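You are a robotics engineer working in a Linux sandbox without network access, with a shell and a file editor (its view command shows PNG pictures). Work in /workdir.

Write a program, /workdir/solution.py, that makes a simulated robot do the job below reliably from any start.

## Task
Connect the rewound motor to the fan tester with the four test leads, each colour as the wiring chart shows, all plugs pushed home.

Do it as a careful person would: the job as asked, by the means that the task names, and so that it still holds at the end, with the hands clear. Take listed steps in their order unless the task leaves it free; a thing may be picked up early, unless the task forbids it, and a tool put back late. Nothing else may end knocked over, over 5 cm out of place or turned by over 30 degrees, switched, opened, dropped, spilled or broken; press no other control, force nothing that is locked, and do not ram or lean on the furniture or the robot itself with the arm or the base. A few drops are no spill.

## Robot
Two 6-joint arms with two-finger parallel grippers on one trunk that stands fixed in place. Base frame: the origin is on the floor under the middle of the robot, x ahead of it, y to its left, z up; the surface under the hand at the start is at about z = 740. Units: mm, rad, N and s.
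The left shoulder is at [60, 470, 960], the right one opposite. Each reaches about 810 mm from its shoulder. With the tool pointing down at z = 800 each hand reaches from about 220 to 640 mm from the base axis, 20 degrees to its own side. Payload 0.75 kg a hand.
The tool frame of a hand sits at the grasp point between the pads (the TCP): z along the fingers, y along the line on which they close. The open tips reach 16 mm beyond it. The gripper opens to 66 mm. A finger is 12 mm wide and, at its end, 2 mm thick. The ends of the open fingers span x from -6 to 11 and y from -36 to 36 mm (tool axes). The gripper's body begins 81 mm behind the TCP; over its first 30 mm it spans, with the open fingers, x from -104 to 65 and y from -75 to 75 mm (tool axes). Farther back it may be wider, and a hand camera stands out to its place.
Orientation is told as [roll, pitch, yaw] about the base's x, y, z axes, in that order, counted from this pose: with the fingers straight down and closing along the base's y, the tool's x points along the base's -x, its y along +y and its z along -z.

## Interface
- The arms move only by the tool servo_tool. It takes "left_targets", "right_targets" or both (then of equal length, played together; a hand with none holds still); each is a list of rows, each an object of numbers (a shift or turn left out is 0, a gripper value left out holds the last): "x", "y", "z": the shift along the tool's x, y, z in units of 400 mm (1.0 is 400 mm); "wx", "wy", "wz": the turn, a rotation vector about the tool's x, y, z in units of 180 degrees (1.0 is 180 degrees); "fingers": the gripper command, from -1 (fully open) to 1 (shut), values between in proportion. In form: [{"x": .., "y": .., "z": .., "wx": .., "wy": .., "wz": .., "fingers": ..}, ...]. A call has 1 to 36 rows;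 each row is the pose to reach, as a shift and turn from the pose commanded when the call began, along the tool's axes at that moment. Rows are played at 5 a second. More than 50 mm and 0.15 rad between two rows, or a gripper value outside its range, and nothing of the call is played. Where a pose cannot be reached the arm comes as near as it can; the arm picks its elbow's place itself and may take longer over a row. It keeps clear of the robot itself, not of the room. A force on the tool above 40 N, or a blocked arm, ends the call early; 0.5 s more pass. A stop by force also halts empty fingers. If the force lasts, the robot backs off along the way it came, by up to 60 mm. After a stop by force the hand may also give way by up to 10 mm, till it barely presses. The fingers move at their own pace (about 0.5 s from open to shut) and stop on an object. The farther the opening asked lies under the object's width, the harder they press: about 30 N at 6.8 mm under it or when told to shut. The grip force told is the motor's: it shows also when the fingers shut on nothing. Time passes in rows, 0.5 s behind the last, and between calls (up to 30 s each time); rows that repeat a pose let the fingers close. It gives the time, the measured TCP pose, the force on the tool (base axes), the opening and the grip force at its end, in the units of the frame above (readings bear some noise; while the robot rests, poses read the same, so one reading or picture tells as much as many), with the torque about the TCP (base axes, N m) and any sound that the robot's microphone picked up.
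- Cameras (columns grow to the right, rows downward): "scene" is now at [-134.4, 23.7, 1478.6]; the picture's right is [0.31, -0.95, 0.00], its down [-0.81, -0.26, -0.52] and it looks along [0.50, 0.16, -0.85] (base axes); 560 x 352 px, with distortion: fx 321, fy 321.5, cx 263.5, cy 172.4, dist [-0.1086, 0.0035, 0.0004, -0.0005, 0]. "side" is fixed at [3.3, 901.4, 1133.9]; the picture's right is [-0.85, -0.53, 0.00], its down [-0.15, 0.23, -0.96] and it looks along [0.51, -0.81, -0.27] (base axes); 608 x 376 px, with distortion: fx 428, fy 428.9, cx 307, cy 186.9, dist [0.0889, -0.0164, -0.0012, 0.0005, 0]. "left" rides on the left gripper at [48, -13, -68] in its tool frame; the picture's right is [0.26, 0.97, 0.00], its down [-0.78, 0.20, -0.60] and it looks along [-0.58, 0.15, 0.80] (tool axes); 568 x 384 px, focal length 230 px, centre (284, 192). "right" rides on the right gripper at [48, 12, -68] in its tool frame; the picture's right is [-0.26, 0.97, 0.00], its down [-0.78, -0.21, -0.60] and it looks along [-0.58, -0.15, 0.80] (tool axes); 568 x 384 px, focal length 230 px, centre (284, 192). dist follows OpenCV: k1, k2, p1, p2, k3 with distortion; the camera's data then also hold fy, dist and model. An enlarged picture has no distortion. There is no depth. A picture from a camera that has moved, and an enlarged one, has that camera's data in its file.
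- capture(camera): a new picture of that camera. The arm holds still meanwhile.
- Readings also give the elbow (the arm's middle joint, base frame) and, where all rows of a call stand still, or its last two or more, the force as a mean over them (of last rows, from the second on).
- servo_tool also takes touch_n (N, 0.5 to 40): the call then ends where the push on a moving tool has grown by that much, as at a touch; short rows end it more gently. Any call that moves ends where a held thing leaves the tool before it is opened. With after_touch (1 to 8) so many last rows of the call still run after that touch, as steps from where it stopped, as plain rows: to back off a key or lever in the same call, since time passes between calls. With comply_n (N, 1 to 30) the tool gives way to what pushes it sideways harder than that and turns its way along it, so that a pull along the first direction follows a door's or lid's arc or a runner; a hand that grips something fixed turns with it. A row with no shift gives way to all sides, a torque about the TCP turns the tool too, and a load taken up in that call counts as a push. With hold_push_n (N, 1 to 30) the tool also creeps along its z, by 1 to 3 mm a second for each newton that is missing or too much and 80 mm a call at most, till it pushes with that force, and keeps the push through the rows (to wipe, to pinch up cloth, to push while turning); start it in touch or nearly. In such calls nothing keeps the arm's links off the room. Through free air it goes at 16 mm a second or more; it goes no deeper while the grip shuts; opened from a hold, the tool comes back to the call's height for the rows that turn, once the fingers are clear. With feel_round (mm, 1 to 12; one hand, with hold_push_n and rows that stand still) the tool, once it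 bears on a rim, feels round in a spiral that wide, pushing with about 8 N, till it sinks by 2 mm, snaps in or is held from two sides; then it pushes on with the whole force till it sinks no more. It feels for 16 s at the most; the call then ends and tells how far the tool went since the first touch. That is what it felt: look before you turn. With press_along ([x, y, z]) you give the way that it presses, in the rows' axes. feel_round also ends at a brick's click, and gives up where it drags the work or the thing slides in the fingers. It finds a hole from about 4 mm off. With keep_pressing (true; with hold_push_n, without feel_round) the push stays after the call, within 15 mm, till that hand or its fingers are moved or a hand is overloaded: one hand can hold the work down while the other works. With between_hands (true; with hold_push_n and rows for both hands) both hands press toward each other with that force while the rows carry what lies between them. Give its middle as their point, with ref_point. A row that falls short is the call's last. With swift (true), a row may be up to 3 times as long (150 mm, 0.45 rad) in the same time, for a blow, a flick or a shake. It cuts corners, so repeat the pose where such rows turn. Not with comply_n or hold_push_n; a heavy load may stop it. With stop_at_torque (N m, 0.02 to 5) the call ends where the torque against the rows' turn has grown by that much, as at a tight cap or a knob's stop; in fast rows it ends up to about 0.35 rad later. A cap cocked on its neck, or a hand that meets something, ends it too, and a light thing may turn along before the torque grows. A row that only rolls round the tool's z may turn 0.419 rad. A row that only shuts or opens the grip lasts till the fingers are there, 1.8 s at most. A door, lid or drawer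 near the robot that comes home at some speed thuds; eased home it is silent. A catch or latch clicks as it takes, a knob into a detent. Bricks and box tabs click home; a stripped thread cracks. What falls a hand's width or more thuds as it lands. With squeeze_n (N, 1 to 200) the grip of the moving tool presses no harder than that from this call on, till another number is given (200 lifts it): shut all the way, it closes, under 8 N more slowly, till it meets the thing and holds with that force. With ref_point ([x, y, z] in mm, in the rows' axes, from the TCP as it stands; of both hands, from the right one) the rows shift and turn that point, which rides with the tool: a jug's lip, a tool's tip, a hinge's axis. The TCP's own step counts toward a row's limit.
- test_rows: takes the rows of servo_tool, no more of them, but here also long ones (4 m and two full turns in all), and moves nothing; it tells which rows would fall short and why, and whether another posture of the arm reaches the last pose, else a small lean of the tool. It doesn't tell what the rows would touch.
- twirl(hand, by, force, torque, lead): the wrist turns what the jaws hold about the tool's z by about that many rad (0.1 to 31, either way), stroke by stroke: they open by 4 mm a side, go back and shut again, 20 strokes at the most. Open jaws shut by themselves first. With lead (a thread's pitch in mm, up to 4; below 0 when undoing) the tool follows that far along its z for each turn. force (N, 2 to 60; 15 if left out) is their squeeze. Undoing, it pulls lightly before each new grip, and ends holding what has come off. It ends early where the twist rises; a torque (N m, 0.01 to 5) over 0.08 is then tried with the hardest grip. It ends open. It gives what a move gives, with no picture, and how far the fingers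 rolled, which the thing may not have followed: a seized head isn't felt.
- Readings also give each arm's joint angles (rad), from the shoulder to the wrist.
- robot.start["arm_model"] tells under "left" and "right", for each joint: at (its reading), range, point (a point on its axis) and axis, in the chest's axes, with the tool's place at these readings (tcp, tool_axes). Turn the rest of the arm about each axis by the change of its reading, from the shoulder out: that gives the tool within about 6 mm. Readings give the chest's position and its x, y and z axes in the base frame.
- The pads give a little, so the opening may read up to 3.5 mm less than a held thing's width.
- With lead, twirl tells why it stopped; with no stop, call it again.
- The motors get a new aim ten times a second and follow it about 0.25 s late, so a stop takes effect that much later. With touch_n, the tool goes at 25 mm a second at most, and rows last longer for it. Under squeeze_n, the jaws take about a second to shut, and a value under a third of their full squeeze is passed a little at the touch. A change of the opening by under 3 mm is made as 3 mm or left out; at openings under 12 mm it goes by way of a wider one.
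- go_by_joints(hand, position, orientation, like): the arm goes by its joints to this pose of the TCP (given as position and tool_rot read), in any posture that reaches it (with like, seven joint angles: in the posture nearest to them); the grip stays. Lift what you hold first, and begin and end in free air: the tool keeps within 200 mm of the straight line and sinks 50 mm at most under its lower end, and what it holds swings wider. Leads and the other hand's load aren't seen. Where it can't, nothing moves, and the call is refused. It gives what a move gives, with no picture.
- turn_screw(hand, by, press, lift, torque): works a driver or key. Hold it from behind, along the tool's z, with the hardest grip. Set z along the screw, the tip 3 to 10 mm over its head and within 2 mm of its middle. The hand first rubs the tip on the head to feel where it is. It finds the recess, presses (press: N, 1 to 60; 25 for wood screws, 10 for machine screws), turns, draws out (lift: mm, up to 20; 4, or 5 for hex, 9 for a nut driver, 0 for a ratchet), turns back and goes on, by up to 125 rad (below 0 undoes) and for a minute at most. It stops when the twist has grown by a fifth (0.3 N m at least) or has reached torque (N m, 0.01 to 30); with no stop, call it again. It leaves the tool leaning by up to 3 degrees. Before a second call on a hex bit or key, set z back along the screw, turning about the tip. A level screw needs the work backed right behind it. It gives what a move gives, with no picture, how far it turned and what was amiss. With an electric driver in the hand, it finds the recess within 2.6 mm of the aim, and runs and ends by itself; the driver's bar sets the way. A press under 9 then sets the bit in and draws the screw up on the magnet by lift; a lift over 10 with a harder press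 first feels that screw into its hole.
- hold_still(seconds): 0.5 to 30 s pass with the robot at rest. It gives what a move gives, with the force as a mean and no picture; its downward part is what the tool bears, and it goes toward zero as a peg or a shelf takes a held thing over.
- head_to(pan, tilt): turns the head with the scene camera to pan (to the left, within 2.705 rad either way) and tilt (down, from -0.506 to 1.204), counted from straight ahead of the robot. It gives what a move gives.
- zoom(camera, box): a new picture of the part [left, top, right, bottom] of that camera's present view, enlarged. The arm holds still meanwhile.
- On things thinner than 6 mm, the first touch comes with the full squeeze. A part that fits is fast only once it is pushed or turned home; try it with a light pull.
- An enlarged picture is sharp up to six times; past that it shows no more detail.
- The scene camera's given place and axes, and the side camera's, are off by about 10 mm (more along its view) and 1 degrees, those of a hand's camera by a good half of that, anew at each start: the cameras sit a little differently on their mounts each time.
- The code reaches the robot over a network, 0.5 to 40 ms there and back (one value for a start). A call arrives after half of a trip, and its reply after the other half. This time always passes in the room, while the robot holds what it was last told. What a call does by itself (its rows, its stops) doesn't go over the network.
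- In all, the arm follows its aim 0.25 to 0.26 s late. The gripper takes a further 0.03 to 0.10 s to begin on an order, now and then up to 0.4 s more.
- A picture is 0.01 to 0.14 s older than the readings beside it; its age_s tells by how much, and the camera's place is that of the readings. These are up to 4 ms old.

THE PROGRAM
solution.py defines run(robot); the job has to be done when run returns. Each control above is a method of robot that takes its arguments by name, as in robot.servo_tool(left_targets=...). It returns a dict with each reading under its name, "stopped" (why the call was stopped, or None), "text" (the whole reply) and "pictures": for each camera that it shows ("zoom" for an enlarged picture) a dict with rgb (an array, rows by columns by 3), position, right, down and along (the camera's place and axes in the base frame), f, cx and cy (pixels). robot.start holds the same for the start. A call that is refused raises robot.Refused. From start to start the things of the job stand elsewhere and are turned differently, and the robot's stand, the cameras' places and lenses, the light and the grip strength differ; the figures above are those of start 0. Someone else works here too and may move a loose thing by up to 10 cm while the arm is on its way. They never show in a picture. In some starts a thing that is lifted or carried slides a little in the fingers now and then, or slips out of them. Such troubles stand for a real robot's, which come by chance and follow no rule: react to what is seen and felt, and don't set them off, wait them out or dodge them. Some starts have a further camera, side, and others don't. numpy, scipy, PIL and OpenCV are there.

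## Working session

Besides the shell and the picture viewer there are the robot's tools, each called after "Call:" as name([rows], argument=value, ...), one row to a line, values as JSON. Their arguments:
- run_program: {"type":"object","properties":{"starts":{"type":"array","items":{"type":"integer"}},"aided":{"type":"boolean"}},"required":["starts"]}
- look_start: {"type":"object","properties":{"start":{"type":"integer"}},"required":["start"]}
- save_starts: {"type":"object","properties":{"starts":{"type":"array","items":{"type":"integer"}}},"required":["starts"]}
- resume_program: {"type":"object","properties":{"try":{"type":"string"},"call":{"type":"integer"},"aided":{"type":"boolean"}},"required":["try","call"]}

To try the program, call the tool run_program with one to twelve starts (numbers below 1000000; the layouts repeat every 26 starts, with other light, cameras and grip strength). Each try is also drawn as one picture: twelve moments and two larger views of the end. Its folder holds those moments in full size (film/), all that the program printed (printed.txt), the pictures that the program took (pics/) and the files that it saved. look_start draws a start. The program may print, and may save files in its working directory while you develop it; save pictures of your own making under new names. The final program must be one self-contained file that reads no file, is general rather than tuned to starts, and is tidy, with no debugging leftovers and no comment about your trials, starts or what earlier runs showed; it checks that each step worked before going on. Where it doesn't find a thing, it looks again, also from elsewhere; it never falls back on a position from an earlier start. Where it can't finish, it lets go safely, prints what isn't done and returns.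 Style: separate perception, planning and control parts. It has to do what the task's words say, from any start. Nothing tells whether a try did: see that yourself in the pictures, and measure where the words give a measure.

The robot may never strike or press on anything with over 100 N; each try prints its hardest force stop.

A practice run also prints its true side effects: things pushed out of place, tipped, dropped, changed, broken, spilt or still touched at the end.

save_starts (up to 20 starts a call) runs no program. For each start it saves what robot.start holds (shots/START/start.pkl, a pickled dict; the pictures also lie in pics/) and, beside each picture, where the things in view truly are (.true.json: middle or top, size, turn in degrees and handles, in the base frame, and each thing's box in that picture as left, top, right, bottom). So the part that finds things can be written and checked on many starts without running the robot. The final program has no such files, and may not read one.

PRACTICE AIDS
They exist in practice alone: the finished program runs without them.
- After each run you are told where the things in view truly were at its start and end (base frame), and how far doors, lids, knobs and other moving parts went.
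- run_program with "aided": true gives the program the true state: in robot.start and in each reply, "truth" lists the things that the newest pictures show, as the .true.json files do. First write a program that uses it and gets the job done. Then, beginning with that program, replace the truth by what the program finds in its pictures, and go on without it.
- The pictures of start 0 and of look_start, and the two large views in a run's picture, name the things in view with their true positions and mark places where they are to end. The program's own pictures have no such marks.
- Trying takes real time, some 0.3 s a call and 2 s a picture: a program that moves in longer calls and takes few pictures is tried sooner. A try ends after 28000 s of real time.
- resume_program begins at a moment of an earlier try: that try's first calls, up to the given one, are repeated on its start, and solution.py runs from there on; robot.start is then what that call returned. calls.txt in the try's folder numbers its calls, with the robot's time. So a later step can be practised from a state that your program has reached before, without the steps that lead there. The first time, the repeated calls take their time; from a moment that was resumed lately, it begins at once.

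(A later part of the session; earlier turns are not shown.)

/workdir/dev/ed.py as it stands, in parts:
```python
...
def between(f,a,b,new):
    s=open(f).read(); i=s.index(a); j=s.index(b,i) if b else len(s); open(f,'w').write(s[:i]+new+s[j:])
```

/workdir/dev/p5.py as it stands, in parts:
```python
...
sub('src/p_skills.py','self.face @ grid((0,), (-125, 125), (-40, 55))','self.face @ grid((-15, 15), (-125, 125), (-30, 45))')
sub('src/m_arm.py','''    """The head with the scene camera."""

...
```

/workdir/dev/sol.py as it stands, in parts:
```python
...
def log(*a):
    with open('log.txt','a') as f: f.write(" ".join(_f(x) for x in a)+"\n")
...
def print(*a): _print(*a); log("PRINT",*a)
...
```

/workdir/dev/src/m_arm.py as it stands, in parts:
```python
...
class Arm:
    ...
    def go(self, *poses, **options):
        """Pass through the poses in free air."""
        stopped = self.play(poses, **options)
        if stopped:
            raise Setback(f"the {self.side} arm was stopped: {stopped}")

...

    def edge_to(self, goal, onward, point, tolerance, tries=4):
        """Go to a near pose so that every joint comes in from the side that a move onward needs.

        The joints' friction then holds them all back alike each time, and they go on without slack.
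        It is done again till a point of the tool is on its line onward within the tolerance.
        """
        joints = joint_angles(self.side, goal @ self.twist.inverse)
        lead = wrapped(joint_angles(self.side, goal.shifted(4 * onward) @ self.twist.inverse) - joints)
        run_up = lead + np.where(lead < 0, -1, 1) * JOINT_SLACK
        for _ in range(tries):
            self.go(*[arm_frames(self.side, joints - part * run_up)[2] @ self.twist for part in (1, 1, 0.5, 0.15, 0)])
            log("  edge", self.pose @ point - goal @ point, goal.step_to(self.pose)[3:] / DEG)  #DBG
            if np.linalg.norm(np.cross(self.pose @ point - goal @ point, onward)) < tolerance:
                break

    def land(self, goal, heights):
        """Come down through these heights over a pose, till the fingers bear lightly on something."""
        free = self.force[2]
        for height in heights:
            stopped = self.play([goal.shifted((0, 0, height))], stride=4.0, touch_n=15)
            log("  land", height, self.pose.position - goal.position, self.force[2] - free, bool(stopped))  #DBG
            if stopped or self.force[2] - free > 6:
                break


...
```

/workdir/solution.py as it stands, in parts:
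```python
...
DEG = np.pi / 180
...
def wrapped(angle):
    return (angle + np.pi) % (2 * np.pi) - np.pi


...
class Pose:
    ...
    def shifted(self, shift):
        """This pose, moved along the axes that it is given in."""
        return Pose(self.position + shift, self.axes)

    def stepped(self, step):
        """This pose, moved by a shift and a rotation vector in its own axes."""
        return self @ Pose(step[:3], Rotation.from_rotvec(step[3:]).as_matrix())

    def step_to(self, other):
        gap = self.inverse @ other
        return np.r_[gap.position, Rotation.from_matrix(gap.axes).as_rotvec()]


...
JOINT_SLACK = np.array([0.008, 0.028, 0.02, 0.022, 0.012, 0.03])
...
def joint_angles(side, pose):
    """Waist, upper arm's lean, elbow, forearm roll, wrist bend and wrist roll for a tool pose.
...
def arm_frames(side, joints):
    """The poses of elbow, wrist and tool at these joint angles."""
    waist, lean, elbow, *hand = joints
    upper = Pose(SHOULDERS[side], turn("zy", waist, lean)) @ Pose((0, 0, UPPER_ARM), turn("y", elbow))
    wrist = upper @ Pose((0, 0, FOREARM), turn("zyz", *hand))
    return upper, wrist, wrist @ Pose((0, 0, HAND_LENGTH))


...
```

Call:
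run_program(starts=[18,3,12,0], aided=true)

```text
start 18: the program ran to its end; ended at 75 s after 30 calls; force stops 0; side effects: none; picture: runs/049_start18/film.png
truly, at the start (base frame, mm): yellow test lead middle [358.0, 157.0, 743.0]; yellow test plug middle [414.0, 420.0, 746.0], turned -66.0 degrees; yellow test plug middle [307.0, -102.0, 746.0], turned -159.0 degrees; black test lead middle [354.0, 8.0, 743.0]; black test plug middle [411.0, 256.0, 746.0], turned -114.0 degrees; black test plug middle [328.0, -245.0, 746.0], turned -71.0 degrees; red test lead middle [404.0, 12.0, 743.0]; red test plug middle [438.0, 283.0, 746.0], turned -131.0 degrees; red test plug middle [374.0, -257.0, 746.0], turned -23.0 degrees; blue test lead middle [478.0, 15.0, 743.0]; blue test plug middle [482.0, 276.0, 746.0], turned -152.0 degrees; blue test plug middle [477.0, -244.0, 746.0], turned -18.0 degrees; fan tester middle [582.0, -71.0, 815.0], turned -87.0 degrees; rewound motor middle [597.0, 190.0, 805.0], turned -80.0 degrees; cabin fan rotor middle [387.0, -424.0, 754.0], turned -50.0 degrees
truly, at the end (base frame, mm): yellow test lead middle [358.0, 157.0, 743.0]; yellow test plug middle [414.0, 420.0, 746.0], turned -66.0 degrees; yellow test plug middle [307.0, -102.0, 746.0], turned -159.0 degrees; black test lead middle [354.0, 8.0, 743.0]; black test plug middle [411.0, 256.0, 746.0], turned -114.0 degrees; black test plug middle [328.0, -245.0, 746.0], turned -71.0 degrees; red test lead middle [404.0, 12.0, 743.0]; red test plug middle [438.0, 283.0, 746.0], turned -131.0 degrees; red test plug middle [374.0, -257.0, 746.0], turned -23.0 degrees; blue test lead middle [478.0, 15.0, 743.0]; blue test plug middle [482.0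, 276.0, 746.0], turned -152.0 degrees; blue test plug middle [477.0, -244.0, 746.0], turned -18.0 degrees; knurled thumb screw middle [342.0, -572.0, 757.0], turned -90.0 degrees; knurled thumb screw middle [388.0, -572.0, 757.0], turned -90.0 degrees; cabin fan rotor middle [387.0, -424.0, 754.0], turned -50.0 degrees; cabin fan rear guard middle [570.0, -510.0, 762.0], turned -78.0 degrees
track motor 0 0.99 [0. 0. 0.][ 0.  0. -0.]
lookout 0.90 [-41.1  22.8   2.5][-1.9  0.3  1.5] 0.97 264
words 0.99 0.82 0.00
lookout 0.98 [ 0. -0.  0.][-0.  -0.3 -0. ] 0.93 253
words 1.00 0.82 0.00
track motor 0 0.99 [0. 0. 0.][ 0.  0. -0.]
GAP left [-45.4  18.9   1.8] [528.1 175.5 790.3] [0. 0. 0.][-0.8  0.   2.3]
track tester 0 0.99 [0. 0. 0.][ 0.  0. -0.]
lookout 0.89 [-37.   30.4   5.3][-2.  -1.6  2.8] 0.89 193
words 0.99 0.73 0.00
lookout 0.96 [-0.1 -0.1 -0.1][ 0. -0.  0.] 0.89 192
words 1.00 0.72 0.00
track tester 0 0.99 [0. 0. 0.][ 0.  0. -0.]
GAP right [-39.   30.    5.3] [523.6 -70.9 793.8] [0. 0. 0.][0.  1.7 3.4]
shift [-42.2  24.5   0. ]

start 3: the program ran to its end; ended at 77 s after 29 calls; force stops 0; side effects: none; picture: runs/049_start3/film.png
truly, at the start (base frame, mm): yellow test lead middle [371.0, 111.0, 743.0]; yellow test plug middle [388.0, 383.0, 746.0], turned -9.0 degrees; yellow test plug middle [345.0, -158.0, 746.0], turned -178.0 degrees; black test lead middle [468.0, 157.0, 743.0]; black test plug middle [428.0, 415.0, 746.0], turned 126.0 degrees; black test plug middle [509.0, -99.0, 746.0], turned -35.0 degrees; red test lead middle [382.0, 8.0, 743.0]; red test plug middle [356.0, 277.0, 746.0], turned -100.0 degrees; red test plug middle [415.0, -260.0, 746.0], turned -32.0 degrees; blue test lead middle [476.0, 91.0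, 743.0]; blue test plug middle [503.0, 350.0, 746.0], turned -77.0 degrees; blue test plug middle [456.0, -167.0, 746.0], turned -121.0 degrees; rewound motor middle [596.0, 171.0, 805.0], turned -83.0 degrees; fan tester middle [624.0, -74.0, 815.0], turned -98.0 degrees
truly, at the end (base frame, mm): yellow test lead middle [371.0, 111.0, 743.0]; yellow test plug middle [388.0, 383.0, 746.0], turned -9.0 degrees; yellow test plug middle [345.0, -158.0, 746.0], turned -178.0 degrees; black test lead middle [468.0, 157.0, 743.0]; black test plug middle [428.0, 415.0, 746.0], turned 126.0 degrees; black test plug middle [509.0, -99.0, 746.0], turned -35.0 degrees; red test lead middle [382.0, 8.0, 743.0]; red test plug middle [356.0, 277.0, 746.0], turned -100.0 degrees; red test plug middle [415.0, -260.0, 746.0], turned -32.0 degrees; blue test lead middle [476.0, 91.0, 743.0]; blue test plug middle [503.0, 350.0, 746.0], turned -77.0 degrees; blue test plug middle [456.0, -167.0, 746.0], turned -121.0 degrees; knurled thumb screw middle [342.0, -572.0, 757.0], turned -90.0 degrees; knurled thumb screw middle [388.0, -572.0, 757.0], turned -90.0 degrees; cabin fan rotor middle [387.0, -424.0, 754.0], turned -50.0 degrees; cabin fan rear guard middle [570.0, -510.0, 762.0], turned -78.0 degrees
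track motor 0 0.99 [0. 0. 0.][0. 0. 0.]
lookout 0.89 [-11.1  -7.3  -5.2][-4.3  3.9  2.7] 1.00 272
words 1.00 0.83 0.00
lookout 0.95 [-0.1  0.   0. ][-0.  -0.3 -0. ] 0.96 261
words 1.00 0.83 0.00
track motor 0 0.98 [-0.  0.  0.][0. 0. 0.]
GAP left [-3.4 -1.1 -1.7] [518.5 164.3 786.8] [0. 0. 0.][-2.  -3.5  4.7]
track tester 0 0.99 [0. 0. 0.][ 0.  0. -0.]
lookout 0.92 [15.9  2.3 14.9][-1.9 -2.9  2.6] 0.97 263
words 0.98 0.68 0.00
lookout 0.95 [ 0.  -0.1  0. ][-0. -0. -0.] 0.96 262
words 1.00 0.69 0.00
track tester 0 0.99 [0. 0. 0.][ 0.  0. -0.]
GAP right [10.8 -0.7  9.6] [567.4 -60.9 798.1] [0. 0. 0.][-0.1  2.9  3.2]
shift [ 3.7 -0.9  0. ]

start 12: the program ran to its end; ended at 79 s after 30 calls; force stops 0; side effects: none; picture: runs/049_start12/film.png
truly, at the start (base frame, mm): yellow test lead middle [291.0, 76.0, 743.0]; yellow test plug middle [282.0, 348.0, 746.0], turned -23.0 degrees; yellow test plug middle [301.0, -196.0, 746.0], turned -30.0 degrees; black test lead middle [352.0, 2.0, 743.0]; black test plug middle [349.0, 262.0, 746.0], turned -95.0 degrees; black test plug middle [356.0, -258.0, 746.0], turned -27.0 degrees; red test lead middle [388.0, 128.0, 743.0]; red test plug middle [380.0, 401.0, 746.0], turned -119.0 degrees; red test plug middle [399.0, -142.0, 746.0], turned -22.0 degrees; blue test lead middle [449.0, 18.0, 743.0]; blue test plug middle [431.0, 278.0, 746.0], turned -147.0 degrees; blue test plug middle [471.0, -241.0, 746.0], turned -13.0 degrees; rewound motor middle [559.0, 168.0, 805.0], turned -74.0 degrees; fan tester middle [539.0, -79.0, 815.0], turned -88.0 degrees
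truly, at the end (base frame, mm): yellow test lead middle [291.0, 76.0, 743.0]; yellow test plug middle [282.0, 348.0, 746.0], turned -23.0 degrees; yellow test plug middle [301.0, -196.0, 746.0], turned -30.0 degrees; black test lead middle [352.0, 2.0, 743.0]; black test plug middle [349.0, 262.0, 746.0], turned -95.0 degrees; black test plug middle [356.0, -258.0, 746.0], turned -27.0 degrees; red test lead middle [388.0, 128.0, 743.0]; red test plug middle [380.0, 401.0, 746.0], turned -119.0 degrees; red test plug middle [399.0, -142.0, 746.0], turned -22.0 degrees; blue test lead middle [449.0, 18.0, 743.0]; blue test plug middle [431.0, 278.0, 746.0], turned -147.0 degrees; blue test plug middle [471.0, -241.0, 746.0], turned -13.0 degrees; knurled thumb screw middle [338.0, -572.0, 757.0], turned -90.0 degrees; knurled thumb screw middle [292.0, -572.0, 757.0], turned -90.0 degrees; cabin fan rotor middle [337.0, -424.0, 754.0], turned -50.0 degrees; cabin fan rear guard middle [520.0, -510.0, 762.0], turned -78.0 degrees
track motor 0 0.98 [0. 0. 0.][ 0.  0. -0.]
lookout 0.86 [34.4 14.7  9.7][-0.6 -0.2  3.7] 1.00 272
words 0.98 0.83 0.00
lookout 0.96 [ 0.1  0.  -0.2][-0.  -0.6 -0. ] 1.00 272
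words 1.00 0.82 0.00
track motor 0 0.98 [0. 0. 0.][ 0.  0. -0.]
GAP left [26.9 14.6  6.8] [501.  155.7 795.3] [0. 0. 0.][1.6 0.8 3.4]
track tester 0 0.99 [0. 0. 0.][0. 0. 0.]
lookout 0.94 [22.5  5.2  4.7][-1.5 -0.4 -0.2] 0.94 257
words 0.97 0.76 0.00
lookout 0.97 [-0.2 -0.2 -0. ][-0. -0. -0.] 0.98 266
words 0.99 0.69 0.00
track tester 0 0.99 [0. 0. 0.][0. 0. 0.]
GAP right [20.5 10.9  5.1] [482.4 -82.1 793.6] [0. 0. 0.][-1.4  0.4  0.7]
shift [23.7 12.8  0. ]

start 0: the program ran to its end; ended at 83 s after 31 calls; force stops 0; side effects: none; picture: runs/049_start0/film.png
truly, at the start (base frame, mm): yellow test lead middle [472.0, 235.0, 743.0]; yellow test plug middle [443.0, 498.0, 746.0], turned -48.0 degrees; yellow test plug middle [505.0, -28.0, 746.0], turned -42.0 degrees; black test lead middle [337.0, 149.0, 743.0]; black test plug middle [362.0, 409.0, 746.0], turned -102.0 degrees; black test plug middle [313.0, -109.0, 746.0], turned -33.0 degrees; red test lead middle [381.0, 112.0, 743.0]; red test plug middle [415.0, 383.0, 746.0], turned -129.0 degrees; red test plug middle [351.0, -158.0, 746.0], turned -26.0 degrees; blue test lead middle [478.0, 146.0, 743.0]; blue test plug middle [476.0, 406.0, 746.0], turned 172.0 degrees; blue test plug middle [471.0, -114.0, 746.0], turned 7.0 degrees; rewound motor middle [608.0, 296.0, 805.0], turned -82.0 degrees; cabin fan rotor middle [387.0, -324.0, 754.0], turned -50.0 degrees; fan tester middle [626.0, 34.0, 815.0], turned -104.0 degrees
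truly, at the end (base frame, mm): yellow test lead middle [472.0, 235.0, 743.0]; yellow test plug middle [443.0, 498.0, 746.0], turned -48.0 degrees; yellow test plug middle [505.0, -28.0, 746.0], turned -42.0 degrees; black test lead middle [337.0, 149.0, 743.0]; black test plug middle [362.0, 409.0, 746.0], turned -102.0 degrees; black test plug middle [313.0, -109.0, 746.0], turned -33.0 degrees; red test lead middle [381.0, 112.0, 743.0]; red test plug middle [415.0, 383.0, 746.0], turned -129.0 degrees; red test plug middle [351.0, -158.0, 746.0], turned -26.0 degrees; blue test lead middle [478.0, 146.0, 743.0]; blue test plug middle [476.0, 406.0, 746.0], turned 172.0 degrees; blue test plug middle [471.0, -114.0, 746.0], turned 7.0 degrees; knurled thumb screw middle [342.0, -472.0, 757.0], turned -90.0 degrees; knurled thumb screw middle [388.0, -472.0, 757.0], turned -90.0 degrees; cabin fan rotor middle [387.0, -324.0, 754.0], turned -50.0 degrees; cabin fan rear guard middle [570.0, -410.0, 762.0], turned -78.0 degrees
track motor 0 0.99 [0. 0. 0.][0. 0. 0.]
lookout 0.90 [-12.1 -11.2   4.7][-1.1  0.4  2.2] 1.00 272
words 0.99 0.82 0.00
lookout 0.96 [-0.3  0.4 -0.4][ 0.1 -0.3  0.1] 0.94 257
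words 1.00 0.83 0.00
track motor 0 0.99 [0. 0. 0.][0. 0. 0.]
GAP left [-12.  -14.7   3.5] [543.2 289.2 792. ] [0. 0. 0.][ 0.5 -0.1  2.5]
track tester 0 0.99 [ 0. -0.  0.][0. 0. 0.]
lookout 0.94 [-15.4 -22.5  -2.3][-1.6 -0.2 -0. ] 0.92 250
words 0.99 0.72 0.00
lookout 0.95 [ 0.1 -0.  -0.1][0.  0.2 0. ] 0.89 243
words 1.00 0.73 0.00
track tester 0 0.99 [ 0. -0.  0.][0. 0. 0.]
GAP right [-18.7 -14.5  -1. ] [568.4  48.7 787.5] [0. 0. 0.][-1.3 -0.   0.9]
shift [-15.4 -14.6   0. ]
```

```bash
cd /workdir/runs/048_start16; awk '/CHOICE.*call 435/,/PUSH/' log.txt | awk '/twist/,/entered/' | grep "edge\|tip\|enter" | cut -c1-90; cd ../048_start14;  awk '/CHOICE.*call 144/,/PUSH/' log.txt | awk '/twist/,/entered/' | grep "edge\|tip\|enter" | cut -c1-90
```

```text
  tip [-10.7   3.9   4.1]
  edge [-2.9  1.1 -3.7] [-0.1  0.3 -0.4]
  edge [ 1.  -0.8  0.4] [-0.  -0.1  0.1]
  edge [ 0.   0.9 -0.1] [ 0.  0. -0.]
  edge [-0.5 -1.7 -0.9] [0.1 0.  0.1]
  tip [-5.  -1.8 -0.4]
  edge [0.2 0.6 1.5] [ 0.2  0.  -0.2]
  edge [-0.6 -0.4 -1.8] [ 0.  -0.1  0.2]
  edge [-0.5 -0.4 -1.9] [ 0.   0.1 -0.1]
  edge [0.7 1.3 3.1] [-0.2 -0.1  0.2]
  tip [-4.1  1.1  3.6]
  edge [ 0.5 -0.3 -0.9] [ 0.1  0.1 -0.4]
  edge [-1.2 -0.6 -2.3] [0.1 0.  0. ]
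  edge [ 0.5 -0.1  1.6] [-0.1  0.1  0.2]
  edge [1.1 0.8 0.3] [-0.1 -0.   0.2]
  tip [-3.8  0.8  1.1]
  edge [-0.6  0.7 -0.7] [-0.  -0.2 -0.1]
  edge [-0.  -0.2 -0.2] [0.1 0.  0.1]
  tip [-4.4 -0.3  1. ]
  edge [-1.2 -1.1 -2.7] [ 0.1  0.2 -0.3]
  edge [1.6 1.5 2. ] [-0.1 -0.   0.2]
  edge [-0.3 -0.  -1.5] [ 0.  -0.1 -0.1]
  edge [-1.  -1.4 -0.5] [-0.   0.1  0.1]
  tip [-5.8 -1.5  0.2]
  edge [-0.2  0.3  1.3] [-0.1 -0.3 -0.2]
  edge [ 0.7 -0.3 -0.6] [0.1 0.4 0. ]
  edge [-0.4  0.3 -0.7] [ 0.1 -0.3  0.1]
  edge [ 1.3 -0.4 -0.1] [-0.1  0.  -0. ]
  tip [-3.9 -0.3  0.6]
  enter -1.00 [-1.   0.4  1.3] [-6.2 -9.1  1.8]
  enter 1.50 [ 1.5 -0.9  1. ] [-6.6 -8.1  2. ]
  enter 3.50 [ 2.9 -0.1  0.1] [-6.1 -4.9  1.8]
  enter 5.50 [ 5.4 -0.3 -0.9] [-9.6 -7.3 -0.4]
  enter 7.00 [ 7.5 -0.1 -0.5] [-8.9 -6.5 -1.2]
entered? [ 7.5 -0.1 -0.5] [-8.9 -6.5 -1.2]
  tip [-9.8 -3.5  0.8]
  edge [-1.7  2.6  1.6] [-0.3 -0.2  0.1]
  edge [-0.4  0.8 -0.7] [ 0.2  0.2 -0.1]
  edge [ 0.9 -1.6 -1.3] [ 0.1 -0.   0.1]
  edge [-0.7 -0.3  1.6] [-0.2  0.  -0.1]
  tip [-5.9  0.7  2.3]
  edge [-1.3  1.8 -0.4] [-0.1 -0.3 -0. ]
  edge [ 2.4 -1.8  0.3] [ 0.1 -0.1  0.1]
  edge [ 0.4  0.8 -1.9] [0.1 0.1 0.1]
  edge [-0.5 -0.6  1.1] [-0.3  0.3  0.1]
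  tip [-5.7 -0.2  1.4]
  edge [ 0.4  0.6 -0.7] [ 0.1 -0.  -0.2]
  edge [-1.5 -1.6 -2.1] [ 0.3 -0.1  0.1]
  edge [0.3 2.4 2. ] [-0.3  0.   0.3]
  edge [ 0.5 -0.8  0.6] [ 0.  -0.1 -0.3]
  tip [-4.6 -0.8  0.7]
  edge [-0.1 -0.9 -0.1] [-0.1 -0.   0.1]
  edge [ 1.   0.8 -0.3] [-0.1 -0.  -0.1]
  edge [-1.  -1.8 -2.6] [0.1 0.4 0.2]
  edge [0.3 0.2 1.3] [-0.1 -0.3 -0.3]
  tip [-4.8  0.3  1.7]
  edge [0.8 0.4 1.4] [0.2 0.1 0.3]
  edge [-0.6  1.4 -0.3] [-0.3 -0.1 -0.2]
  edge [ 0.2 -1.1 -0.8] [-0.  -0.3  0.1]
  edge [-0.2 -0.1  0.2] [ 0.2  0.4 -0. ]
  tip [-5.1  0.3  0.7]
  enter -1.00 [-0.9  0.4  0.9] [-8.5 -6.8  1.3]
  enter 1.50 [ 2.3 -0.3 -0.2] [-9.5 -7.8  0.6]
  enter 3.50 [ 2.9 -0.3 -0.1] [-6.4 -3.7  1. ]
  enter 5.50 [ 4.1 -0.1 -0.1] [-11.4  -6.1   1.4]
  enter 7.00 [ 5.1 -0.2 -0.1] [-15.8  -7.9   1.6]
entered? [ 5.1 -0.2 -0.1] [-15.8  -7.9   1.6]
```

```bash
cd /workdir/dev; cat > t27.py <<'E'
import re,glob,numpy as np,collections
P=collections.defaultdict(list)
for f in glob.glob('/workdir/runs/04[58]*/log.txt'):
    seq=[]; rnd=0
    for l in open(f):
        if l.startswith('twist'): rnd=0
        if l.startswith('  edge'): seq.append(np.array([float(x) for x in re.findall(r'-?\d+\.?\d*',l)][:3]))
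        elif seq:
            kind='land' if l.startswith('  land') else 'ins%d'%min(rnd,1); rnd+=1
            for k in range(len(seq)-1): P[kind,k].append((seq[k],seq[k+1]))
            seq=[]
for k in sorted(P):
    a,b=np.array(P[k]).transpose(1,0,2); g=(a*b).sum()/(a*a).sum()
    print(k,len(a),'slope %.2f'%g,'rms',np.sqrt((a**2).mean(0)).round(1),np.sqrt((b**2).mean(0)).round(1),np.sqrt(((b-g*a)**2).mean(0)).round(1))
E
python3 t27.py
```

```text
('ins0', 0) 88 slope -0.01 rms [1.5 1.9 1.6] [0.8 0.9 0.9] [0.8 0.9 0.9]
('ins0', 1) 70 slope -0.55 rms [0.8 0.9 1. ] [0.8 0.9 1. ] [0.6 0.7 0.9]
('ins0', 2) 49 slope -0.33 rms [0.8 1.  1.2] [0.7 0.8 0.8] [0.5 0.8 0.7]
('ins1', 0) 46 slope -0.09 rms [0.6 1.2 3.9] [0.7 0.9 1. ] [0.7 0.9 1. ]
('ins1', 1) 35 slope -0.43 rms [0.8 1.1 1.2] [0.7 1.  1.2] [0.7 0.8 1.1]
('ins1', 2) 28 slope -0.43 rms [0.7 1.1 1.3] [0.8 1.  1.1] [0.7 0.8 1. ]
('land', 0) 97 slope 0.07 rms [3.5 2.9 3.7] [0.8 1.  1.1] [0.8 1.  1. ]
('land', 1) 19 slope 0.16 rms [1.4 1.7 2. ] [1.6 1.3 2.6] [1.5 1.5 2.5]
```

```bash
cd /workdir/dev; python3 - <<'E'
from ed import *
between('src/m_arm.py','    def edge_to(','    def land(','''    def edge_to(self, goal, onward, point, tolerance, tries=6):
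        """Go to a near pose so that every joint comes in from the side that a move onward needs.

        The joints' friction then holds them all back alike each time, and they go on without slack.
        It is done again till a point of the tool is on its line onward within the tolerance. A miss
        that is left after two tries is half chance, so only half of it is made up for.
        """
        for attempt in range(tries):
            aim = goal if attempt < 2 else goal.stepped(goal.step_to(self.pose) / 2)
            joints = joint_angles(self.side, aim @ self.twist.inverse)
            lead = wrapped(joint_angles(self.side, aim.shifted(4 * onward) @ self.twist.inverse) - joints)
            run_up = lead + np.where(lead < 0, -1, 1) * JOINT_SLACK
            self.go(*[arm_frames(self.side, joints - part * run_up)[2] @ self.twist for part in (1, 1, 0.5, 0.15, 0)])
            log("  edge", self.pose @ point - goal @ point, goal.step_to(self.pose)[3:] / DEG)  #DBG
            if np.linalg.norm(np.cross(self.pose @ point - goal @ point, onward)) < tolerance:
                break

''')
E
./build.sh; python3 -c "import sol" && tail -5 ../solution.py | cut -c1-100
```

```text
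def truth_of(*names):
    t=TRUTH[0]
    if not t: return ""
    t=t['things'] if isinstance(t,dict) else t
    return [(x['name'][:6],np.array(x['centre']),x.get('yaw')) for x in t if any(n in x['name'] for 
```

Call:
run_program(starts=[18,15,3,7,1,2,4,5])

```text
start 18: the program ran to its end; ended at 731 s after 498 calls; force stops 0; side effects: none; picture: runs/050_start18/film.png
truly, at the start (base frame, mm): yellow test lead middle [358.0, 157.0, 743.0]; yellow test plug middle [414.0, 420.0, 746.0], turned -66.0 degrees; yellow test plug middle [307.0, -102.0, 746.0], turned -159.0 degrees; black test lead middle [354.0, 8.0, 743.0]; black test plug middle [411.0, 256.0, 746.0], turned -114.0 degrees; black test plug middle [328.0, -245.0, 746.0], turned -71.0 degrees; red test lead middle [404.0, 12.0, 743.0]; red test plug middle [438.0, 283.0, 746.0], turned -131.0 degrees; red test plug middle [374.0, -257.0, 746.0], turned -23.0 degrees; blue test lead middle [478.0, 15.0, 743.0]; blue test plug middle [482.0, 276.0, 746.0], turned -152.0 degrees; blue test plug middle [477.0, -244.0, 746.0], turned -18.0 degrees; fan tester middle [582.0, -71.0, 815.0], turned -87.0 degrees; rewound motor middle [597.0, 190.0, 805.0], turned -80.0 degrees; cabin fan rotor middle [387.0, -424.0, 754.0], turned -50.0 degrees
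truly, at the end (base frame, mm): yellow test lead middle [384.0, 23.0, 762.0]; yellow test plug middle [523.0, 108.0, 788.0], turned -79.0 degrees; yellow test plug middle [506.0, -100.0, 788.0], turned -88.0 degrees; black test lead middle [379.0, 65.0, 760.0]; black test plug middle [508.0, 198.0, 788.0], turned -78.0 degrees; black test plug middle [500.0, -9.0, 788.0], turned -87.0 degrees; red test lead middle [411.0, 42.0, 756.0]; red test plug middle [502.0, 244.0, 788.0], turned -78.0 degrees; red test plug middle [509.0, -146.0, 788.0], turned -88.0 degrees; blue test lead middle [385.0, 44.0, 758.0]; blue test plug middle [516.0, 153.0, 788.0], turned -79.0 degrees; blue test plug middle [502.0, -54.0, 788.0], turned -88.0 degrees; knurled thumb screw middle [342.0, -572.0, 757.0], turned -90.0 degrees; knurled thumb screw middle [388.0, -572.0, 757.0], turned -90.0 degrees; cabin fan rotor middle [387.0, -424.0, 754.0], turned -50.0 degrees; cabin fan rear guard middle [570.0, -510.0, 762.0], turned -78.0 degrees
All eight plugs are home, as the wiring chart shows.

start 15: the program ran to its end; ended at 697 s after 474 calls; force stops 0; side effects: none; picture: runs/050_start15/film.png
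truly, at the start (base frame, mm): yellow test lead middle [326.0, 161.0, 743.0]; yellow test plug middle [365.0, 430.0, 746.0], turned -4.0 degrees; yellow test plug middle [280.0, -106.0, 746.0], turned -15.0 degrees; black test lead middle [294.0, 82.0, 743.0]; black test plug middle [274.0, 342.0, 746.0], turned 6.0 degrees; black test plug middle [344.0, -173.0, 746.0], turned 177.0 degrees; red test lead middle [373.0, 40.0, 743.0]; red test plug middle [368.0, 313.0, 746.0], turned -121.0 degrees; red test plug middle [381.0, -231.0, 746.0], turned -18.0 degrees; blue test lead middle [429.0, 92.0, 743.0]; blue test plug middle [422.0, 353.0, 746.0], turned -149.0 degrees; blue test plug middle [440.0, -167.0, 746.0], turned -16.0 degrees; fan tester middle [555.0, -73.0, 815.0], turned -98.0 degrees; rewound motor middle [575.0, 176.0, 805.0], turned -96.0 degrees
truly, at the end (base frame, mm): yellow test lead middle [345.0, 42.0, 760.0]; yellow test plug middle [480.0, 117.0, 788.0], turned -94.0 degrees; yellow test plug middle [473.0, -84.0, 788.0], turned 82.0 degrees; black test lead middle [361.0, 125.0, 762.0]; black test plug middle [491.0, 208.0, 787.0], turned -88.0 degrees; black test plug middle [486.0, 7.0, 788.0], turned 83.0 degrees; red test lead middle [384.0, 72.0, 757.0]; red test plug middle [496.0, 254.0, 788.0], turned -94.0 degrees; red test plug middle [468.0, -130.0, 788.0], turned -100.0 degrees; blue test lead middle [358.0, 80.0, 760.0]; blue test plug middle [485.0, 163.0, 788.0], turned 82.0 degrees; blue test plug middle [480.0, -39.0, 788.0], turned 90.0 degrees; knurled thumb screw middle [338.0, -572.0, 757.0], turned -90.0 degrees; knurled thumb screw middle [292.0, -572.0, 757.0], turned -90.0 degrees; cabin fan rotor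 middle [337.0, -424.0, 754.0], turned -50.0 degrees; cabin fan rear guard middle [520.0, -510.0, 762.0], turned -78.0 degrees
All eight plugs are home, as the wiring chart shows.

start 3: the program ran to its end; ended at 826 s after 546 calls; force stops 0; side effects: none; picture: runs/050_start3/film.png
truly, at the start (base frame, mm): yellow test lead middle [371.0, 111.0, 743.0]; yellow test plug middle [388.0, 383.0, 746.0], turned -9.0 degrees; yellow test plug middle [345.0, -158.0, 746.0], turned -178.0 degrees; black test lead middle [468.0, 157.0, 743.0]; black test plug middle [428.0, 415.0, 746.0], turned 126.0 degrees; black test plug middle [509.0, -99.0, 746.0], turned -35.0 degrees; red test lead middle [382.0, 8.0, 743.0]; red test plug middle [356.0, 277.0, 746.0], turned -100.0 degrees; red test plug middle [415.0, -260.0, 746.0], turned -32.0 degrees; blue test lead middle [476.0, 91.0, 743.0]; blue test plug middle [503.0, 350.0, 746.0], turned -77.0 degrees; blue test plug middle [456.0, -167.0, 746.0], turned -121.0 degrees; rewound motor middle [596.0, 171.0, 805.0], turned -83.0 degrees; fan tester middle [624.0, -74.0, 815.0], turned -98.0 degrees
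truly, at the end (base frame, mm): yellow test lead middle [411.0, 42.0, 760.0]; yellow test plug middle [518.0, 93.0, 788.0], turned -83.0 degrees; yellow test plug middle [544.0, -87.0, 788.0], turned -98.0 degrees; black test lead middle [414.0, 119.0, 761.0]; black test plug middle [508.0, 184.0, 788.0], turned -90.0 degrees; black test plug middle [555.0, 4.0, 788.0], turned 83.0 degrees; red test lead middle [409.0, 44.0, 760.0]; red test plug middle [502.0, 230.0, 788.0], turned -81.0 degrees; red test plug middle [536.0, -132.0, 788.0], turned -99.0 degrees; blue test lead middle [410.0, 62.0, 756.0]; blue test plug middle [513.0, 139.0, 788.0], turned -82.0 degrees; blue test plug middle [549.0, -41.0, 788.0], turned -98.0 degrees; knurled thumb screw middle [342.0, -572.0, 757.0], turned -90.0 degrees; knurled thumb screw middle [388.0, -572.0, 757.0], turned -90.0 degrees; cabin fan rotor middle [387.0, -424.0, 754.0], turned -50.0 degrees; cabin fan rear guard middle [570.0, -510.0, 762.0], turned -78.0 degrees
Setback: the fingers did not get astride the black plug.
Setback: the black plug is held by too little of it.
All eight plugs are home, as the wiring chart shows.

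start 7: the program ran to its end; ended at 755 s after 508 calls; force stops 0; side effects: none; picture: runs/050_start7/film.png
truly, at the start (base frame, mm): yellow test lead middle [254.0, 100.0, 743.0]; yellow test plug middle [294.0, 369.0, 746.0], turned -25.0 degrees; yellow test plug middle [208.0, -168.0, 746.0], turned 62.0 degrees; black test lead middle [261.0, 24.0, 743.0]; black test plug middle [226.0, 281.0, 746.0], turned -81.0 degrees; black test plug middle [289.0, -231.0, 746.0], turned -11.0 degrees; red test lead middle [341.0, 87.0, 744.0]; red test plug middle [377.0, 350.0, 746.0], turned -87.0 degrees; red test plug middle [352.0, -133.0, 749.0], turned -26.0 degrees; blue test lead middle [341.0, -48.0, 743.0]; blue test plug middle [349.0, 210.0, 746.0], turned 161.0 degrees; blue test plug middle [320.0, -303.0, 746.0], turned -11.0 degrees; rewound motor middle [507.0, 118.0, 805.0], turned -90.0 degrees; fan tester middle [503.0, -128.0, 815.0], turned -103.0 degrees; wiring chart middle [713.0, 5.0, 928.0], turned -93.0 degrees; cabin fan rotor middle [287.0, -474.0, 754.0], turned -50.0 degrees
truly, at the end (base frame, mm): yellow test lead middle [290.0, -15.0, 760.0]; yellow test plug middle [422.0, 49.0, 788.0], turned -89.0 degrees; yellow test plug middle [421.0, -144.0, 788.0], turned 79.0 degrees; black test lead middle [299.0, 49.0, 761.0]; black test plug middle [421.0, 141.0, 788.0], turned -89.0 degrees; black test plug middle [435.0, -54.0, 788.0], turned -100.0 degrees; red test lead middle [315.0, 6.0, 760.0]; red test plug middle [422.0, 187.0, 788.0], turned -87.0 degrees; red test plug middle [414.0, -190.0, 788.0], turned -101.0 degrees; blue test lead middle [310.0, -24.0, 759.0]; blue test plug middle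 [421.0, 95.0, 788.0], turned -88.0 degrees; blue test plug middle [428.0, -99.0, 788.0], turned -100.0 degrees; knurled thumb screw middle [288.0, -622.0, 757.0], turned -90.0 degrees; knurled thumb screw middle [242.0, -622.0, 757.0], turned -90.0 degrees; cabin fan rotor middle [287.0, -474.0, 754.0], turned -50.0 degrees; cabin fan rear guard middle [470.0, -560.0, 762.0], turned -78.0 degrees
All eight plugs are home, as the wiring chart shows.

start 1: the program ran to its end; ended at 721 s after 477 calls; force stops 0; side effects: none; picture: runs/050_start1/film.png
truly, at the start (base frame, mm): yellow test lead middle [335.0, 129.0, 743.0]; yellow test plug middle [382.0, 397.0, 746.0], turned 25.0 degrees; yellow test plug middle [280.0, -137.0, 746.0], turned 39.0 degrees; black test lead middle [325.0, 114.0, 745.0]; black test plug middle [323.0, 373.0, 746.0], turned -144.0 degrees; black test plug middle [320.0, -143.0, 746.0], turned -46.0 degrees; red test lead middle [371.0, 0.0, 743.0]; red test plug middle [379.0, 272.0, 746.0], turned -163.0 degrees; red test plug middle [379.0, -270.0, 746.0], turned -1.0 degrees; blue test lead middle [433.0, -51.0, 743.0]; blue test plug middle [399.0, 207.0, 746.0], turned -144.0 degrees; blue test plug middle [469.0, -308.0, 746.0], turned -10.0 degrees; fan tester middle [533.0, -48.0, 815.0], turned -91.0 degrees; rewound motor middle [558.0, 204.0, 805.0], turned -75.0 degrees; cabin fan rotor middle [337.0, -424.0, 754.0], turned -50.0 degrees
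truly, at the end (base frame, mm): yellow test lead middle [345.0, 50.0, 758.0]; yellow test plug middle [490.0, 119.0, 788.0], turned -76.0 degrees; yellow test plug middle [454.0, -69.0, 788.0], turned -92.0 degrees; black test lead middle [343.0, 81.0, 763.0]; black test plug middle [469.0, 208.0, 788.0], turned -80.0 degrees; black test plug middle [457.0, 23.0, 788.0], turned 90.0 degrees; red test lead middle [349.0, 60.0, 756.0]; red test plug middle [457.0, 253.0, 788.0], turned -73.0 degrees; red test plug middle [453.0, -115.0, 788.0], turned -93.0 degrees; blue test lead middle [339.0, 69.0, 761.0]; blue test plug middle [480.0, 164.0, 788.0], turned -76.0 degrees; blue test plug middle [455.0, -23.0, 788.0], turned -93.0 degrees; knurled thumb screw middle [338.0, -572.0, 757.0], turned -90.0 degrees; knurled thumb screw middle [292.0, -572.0, 757.0], turned -90.0 degrees; cabin fan rotor middle [337.0, -424.0, 754.0], turned -50.0 degrees; cabin fan rear guard middle [520.0, -510.0, 762.0], turned -78.0 degrees
All eight plugs are home, as the wiring chart shows.

start 2: the program ran to its end; ended at 1243 s after 799 calls; force stops 0; side effects: none; picture: runs/050_start2/film.png
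truly, at the start (base frame, mm): yellow test lead middle [271.0, 111.0, 743.0]; yellow test plug middle [246.0, 382.0, 746.0], turned -20.0 degrees; yellow test plug middle [295.0, -159.0, 746.0], turned -27.0 degrees; black test lead middle [347.0, 186.0, 743.0]; black test plug middle [364.0, 446.0, 746.0], turned 34.0 degrees; black test plug middle [320.0, -71.0, 746.0], turned 18.0 degrees; red test lead middle [344.0, 94.0, 743.0]; red test plug middle [310.0, 361.0, 746.0], turned -29.0 degrees; red test plug middle [356.0, -173.0, 746.0], turned -23.0 degrees; blue test lead middle [450.0, 85.0, 743.0]; blue test plug middle [424.0, 344.0, 746.0], turned -145.0 degrees; blue test plug middle [478.0, -173.0, 746.0], turned -12.0 degrees; fan tester middle [577.0, -27.0, 815.0], turned -88.0 degrees; cabin fan rotor middle [337.0, -374.0, 754.0], turned -50.0 degrees; rewound motor middle [558.0, 225.0, 805.0], turned -91.0 degrees
truly, at the end (base frame, mm): yellow test lead middle [351.0, 52.0, 760.0]; yellow test plug middle [471.0, 157.0, 788.0], turned -89.0 degrees; yellow test plug middle [500.0, -53.0, 788.0], turned -88.0 degrees; black test lead middle [361.0, 147.0, 758.0]; black test plug middle [473.0, 249.0, 788.0], turned -87.0 degrees; black test plug middle [496.0, 39.0, 788.0], turned 93.0 degrees; red test lead middle [389.0, 95.0, 761.0]; red test plug middle [474.0, 295.0, 788.0], turned -90.0 degrees; red test plug middle [502.0, -99.0, 788.0], turned -90.0 degrees; blue test lead middle [375.0, 119.0, 759.0]; blue test plug middle [472.0, 203.0, 788.0], turned -89.0 degrees; blue test plug middle [497.0, -7.0, 788.0], turned 95.0 degrees; knurled thumb screw middle [338.0, -522.0, 757.0], turned -90.0 degrees; knurled thumb screw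 middle [292.0, -522.0, 757.0], turned -90.0 degrees; cabin fan rotor middle [337.0, -374.0, 754.0], turned -50.0 degrees; cabin fan rear guard middle [520.0, -460.0, 762.0], turned -78.0 degrees
Setback: the tester's sockets are out of sight.
Setback: the tester's sockets are out of sight.
Setback: the tester's sockets are out of sight.
Setback: the tester's sockets are out of sight.
Setback: the tester's sockets are out of sight.
All eight plugs are home, as the wiring chart shows.

start 4: the program ran to its end; ended at 1154 s after 784 calls; force stops 0; side effects: none; picture: runs/050_start4/film.png
truly, at the start (base frame, mm): yellow test lead middle [338.0, 212.0, 743.0]; yellow test plug middle [373.0, 481.0, 746.0], turned -33.0 degrees; yellow test plug middle [304.0, -58.0, 746.0], turned -40.0 degrees; black test lead middle [390.0, 100.0, 743.0]; black test plug middle [389.0, 360.0, 746.0], turned -96.0 degrees; black test plug middle [393.0, -160.0, 746.0], turned -27.0 degrees; red test lead middle [416.0, 162.0, 743.0]; red test plug middle [408.0, 435.0, 746.0], turned -119.0 degrees; red test plug middle [426.0, -109.0, 746.0], turned -22.0 degrees; blue test lead middle [504.0, 85.0, 743.0]; blue test plug middle [455.0, 341.0, 746.0], turned -140.0 degrees; blue test plug middle [555.0, -169.0, 746.0], turned -7.0 degrees; cabin fan rotor middle [387.0, -324.0, 754.0], turned -50.0 degrees; fan tester middle [621.0, 28.0, 815.0], turned -98.0 degrees
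truly, at the end (base frame, mm): yellow test lead middle [397.0, 126.0, 760.0]; yellow test plug middle [526.0, 203.0, 788.0], turned -89.0 degrees; yellow test plug middle [539.0, 15.0, 788.0], turned 85.0 degrees; black test lead middle [413.0, 190.0, 759.0]; black test plug middle [526.0, 295.0, 788.0], turned -87.0 degrees; black test plug middle [550.0, 106.0, 788.0], turned 86.0 degrees; red test lead middle [425.0, 162.0, 757.0]; red test plug middle [524.0, 342.0, 787.0], turned 88.0 degrees; red test plug middle [532.0, -30.0, 788.0], turned -101.0 degrees; blue test lead middle [484.0, 143.0, 760.0]; blue test plug middle [526.0, 249.0, 788.0], turned -88.0 degrees; blue test plug middle [544.0, 61.0, 788.0], turned -97.0 degrees; knurled thumb screw middle [342.0, -472.0, 757.0], turned -90.0 degrees; knurled thumb screw middle [388.0, -472.0, 757.0], turned -90.0 degrees; cabin fan rotor middle [387.0, -324.0, 754.0], turned -50.0 degrees; cabin fan rear guard middle [570.0, -410.0, 762.0], turned -78.0 degrees
Setback: the red plug still stands proud of the motor.
Setback: the red plug does not sit well in the fingers.
Setback: the red plug does not sit well in the fingers.
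Setback: the fingers did not get astride the blue plug.
Setback: the blue plug's pin did not find its hole.
Setback: the blue plug is not where it was seen.
Setback: the yellow plug is not where it was seen.
Setback: the red plug does not sit well in the fingers.
Setback: the red plug does not sit well in the fingers.
Not done: the red lead is not plugged into the motor.

start 5: the program ran to its end; ended at 718 s after 493 calls; force stops 0; side effects: none; picture: runs/050_start5/film.png
truly, at the start (base frame, mm): yellow test lead middle [334.0, 120.0, 743.0]; yellow test plug middle [334.0, 391.0, 746.0], turned -25.0 degrees; yellow test plug middle [298.0, -145.0, 746.0], turned 152.0 degrees; black test lead middle [347.0, 3.0, 744.0]; black test plug middle [316.0, 257.0, 748.0], turned -8.0 degrees; black test plug middle [349.0, -253.0, 746.0], turned -91.0 degrees; red test lead middle [400.0, -53.0, 743.0]; red test plug middle [403.0, 220.0, 746.0], turned -121.0 degrees; red test plug middle [399.0, -324.0, 746.0], turned -24.0 degrees; blue test lead middle [437.0, 64.0, 743.0]; blue test plug middle [413.0, 324.0, 746.0], turned -146.0 degrees; blue test plug middle [464.0, -194.0, 746.0], turned -12.0 degrees; rewound motor middle [584.0, 110.0, 805.0], turned -95.0 degrees; fan tester middle [591.0, -136.0, 815.0], turned -94.0 degrees
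truly, at the end (base frame, mm): yellow test lead middle [374.0, -26.0, 758.0]; yellow test plug middle [491.0, 50.0, 788.0], turned -95.0 degrees; yellow test plug middle [511.0, -154.0, 788.0], turned -90.0 degrees; black test lead middle [382.0, 36.0, 760.0]; black test plug middle [500.0, 141.0, 788.0], turned -95.0 degrees; black test plug middle [518.0, -62.0, 788.0], turned -95.0 degrees; red test lead middle [410.0, -3.0, 757.0]; red test plug middle [505.0, 187.0, 788.0], turned -94.0 degrees; red test plug middle [508.0, -199.0, 788.0], turned -96.0 degrees; blue test lead middle [384.0, 16.0, 758.0]; blue test plug middle [496.0, 95.0, 788.0], turned -94.0 degrees; blue test plug middle [515.0, -108.0, 788.0], turned -95.0 degrees; knurled thumb screw middle [338.0, -622.0, 757.0], turned -90.0 degrees; knurled thumb screw middle [292.0, -622.0, 757.0], turned -90.0 degrees; cabin fan rotor middle [337.0, -474.0, 754.0], turned -50.0 degrees; cabin fan rear guard middle [520.0, -560.0, 762.0], turned -78.0 degrees
Setback: the fingers did not get astride the black plug.
All eight plugs are home, as the wiring chart shows.
```

```bash
cd /workdir/dev; cat > odd.sh <<'E'
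#!/bin/bash
python3 summ.py "$@" | cut -c1-250 | grep -Ev "@[0-9]+ a\([-0-9 ]*\) sw1[2-6] w12 i[-0-9]*/12 z[-0-9]* p[-0-9]* e[0-9]+\([-0-9. ]*\)>\([-0-9. ]*\) SNAP F[0-9] L[0-9]* d1[0-9]( <<All.*)?$"
E
chmod +x odd.sh; ./odd.sh 050
```

```text
== 050_start1Traceback (most recent call last):
  File "/workdir/dev/summ.py", line 13, in <module>
    if l.startswith('lookout'): row.append(held)
                                           ^^^^
NameError: name 'held' is not defined. Did you mean: 'help'?
```

```bash
cd /workdir; ls; ls dev dev/src; wc -l dev/src/*; cat dev/summ.py; cat dev/odd.sh
```

```text
dev
pics
runs
shots
solution.py
start0
dev:
base.py
build.sh
c1.py
c2.py
c3.py
col.py
corpus.pkl
corpus.py
curves.py
dbg.py
dm.py
e0.py
e1.py
e10.py
e11.py
e12.py
e13.py
e14.py
e15.py
e16.py
e2.py
e3.py
e4.py
e5.py
e6.py
e7.py
e8.py
e9.py
ed.py
ehead.py
final.sh
fing.py
fing2.py
fing3.py
fing4.py
io_.py
lay.py
log.txt
mont.py
odd.sh
p1.py
p2.py
p3.py
p4.py
p5.py
picks.py
pushes.py
reach.py
sol.py
sol_old.py
src
src_017
src_032
src_039
src_042
src_045
src_048
summ.py
t1.py
t10.py
t11.py
t12.py
t13.py
t14.py
t15.py
t16.py
t17.py
t18.py
t19.py
t2.py
t20.py
t21.py
t22.py
t23.py
t24.py
t25.py
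t26.py
t27.py
t3.py
t4.py
t5.py
t6.py
t7.py
t8.py
t9.py
v

dev/src:
a_head.py
b_view.py
c_plug.py
d_panel.py
e_chart.py
h_kin.py
i_plan.py
m_arm.py
p_skills.py
t_job.py
  138 dev/src/a_head.py
  198 dev/src/b_view.py
  192 dev/src/c_plug.py
  181 dev/src/d_panel.py
   79 dev/src/e_chart.py
   40 dev/src/h_kin.py
  322 dev/src/i_plan.py
  206 dev/src/m_arm.py
  274 dev/src/p_skills.py
  363 dev/src/t_job.py
 1993 total
import sys,re,glob
for d in sorted(sum((glob.glob(f'/workdir/runs/{a}*') for a in sys.argv[1:]),[]),key=lambda d:(d.split('_start')[0],int(d.split('start')[-1]))):
    print('==',d.split('/')[-1]); row=[]; ent=[]
    for l in open(d+'/log.txt'):
        n=[float(x) for x in re.findall(r'-?\d+\.?\d*',l)]
        if l.startswith('CHOICE'):
            if row: print(' ',*row)
            w=l.split(); row=[w[1][:3]+'/'+w[2][0], (w[4][1]+' t%.0f r%.0f s%.0f'%tuple(n[1:4])+(' TOW%.0f'%n[4] if 'True' in l else '') if 'inf' not in l else 'inf'),'@'+w[-1]]
        if l.startswith('RESEAT'): print(' ',*row); row=[l.strip()]
        if l.startswith('astride'): row.append('a(%.0f %.0f %.0f)'%tuple(n[:3])); ent=[]
        if l.startswith('insertion'): row.append('i%.0f/%.0f'%(n[-1],n[-2]) if len(n)>2 else 'iNone')
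        if l.startswith('held'): held='z%.0f p%.0f'%(n[8],n[10])
        if l.startswith('lookout'): row.append(held)
        if l.startswith('  tip'): last=n
        if l.startswith('  edge'): ent.append(1)
        if l.startswith('entered'): row.append('e%d(%.1f %.1f)>(%.1f %.1f %.1f)'%(len(ent),last[1],last[2],*n[:3])); ent=[]
        if l.startswith('PUSH'): row.append(('SNAP' if n[1] else 'NO')+' F%.0f L%.0f d%.0f'%tuple(n[2:5]))
        if l.startswith('soft width'): row.append('sw%.0f'%n[0])
        if l.startswith('width'): row.append('w%.0f'%n[0])
        if l.startswith('ROLLED') or l.startswith('lay aside'): row.append(l.strip())
        if l.startswith('   stopped'): row.append('[STOP '+l.split(':')[2][1:34]+' '+l.split()[-1]+']')
        if l.startswith('   heard') and 'snap' not in l: row.append('['+l.strip()+']')
        if l.startswith('PRINT'): row.append('<<'+l[6:90].strip()+'>>')
    print(' ',*row)
#!/bin/bash
python3 summ.py "$@" | cut -c1-250 | grep -Ev "@[0-9]+ a\([-0-9 ]*\) sw1[2-6] w12 i[-0-9]*/12 z[-0-9]* p[-0-9]* e[0-9]+\([-0-9. ]*\)>\([-0-9. ]*\) SNAP F[0-9] L[0-9]* d1[0-9]( <<All.*)?$"
```

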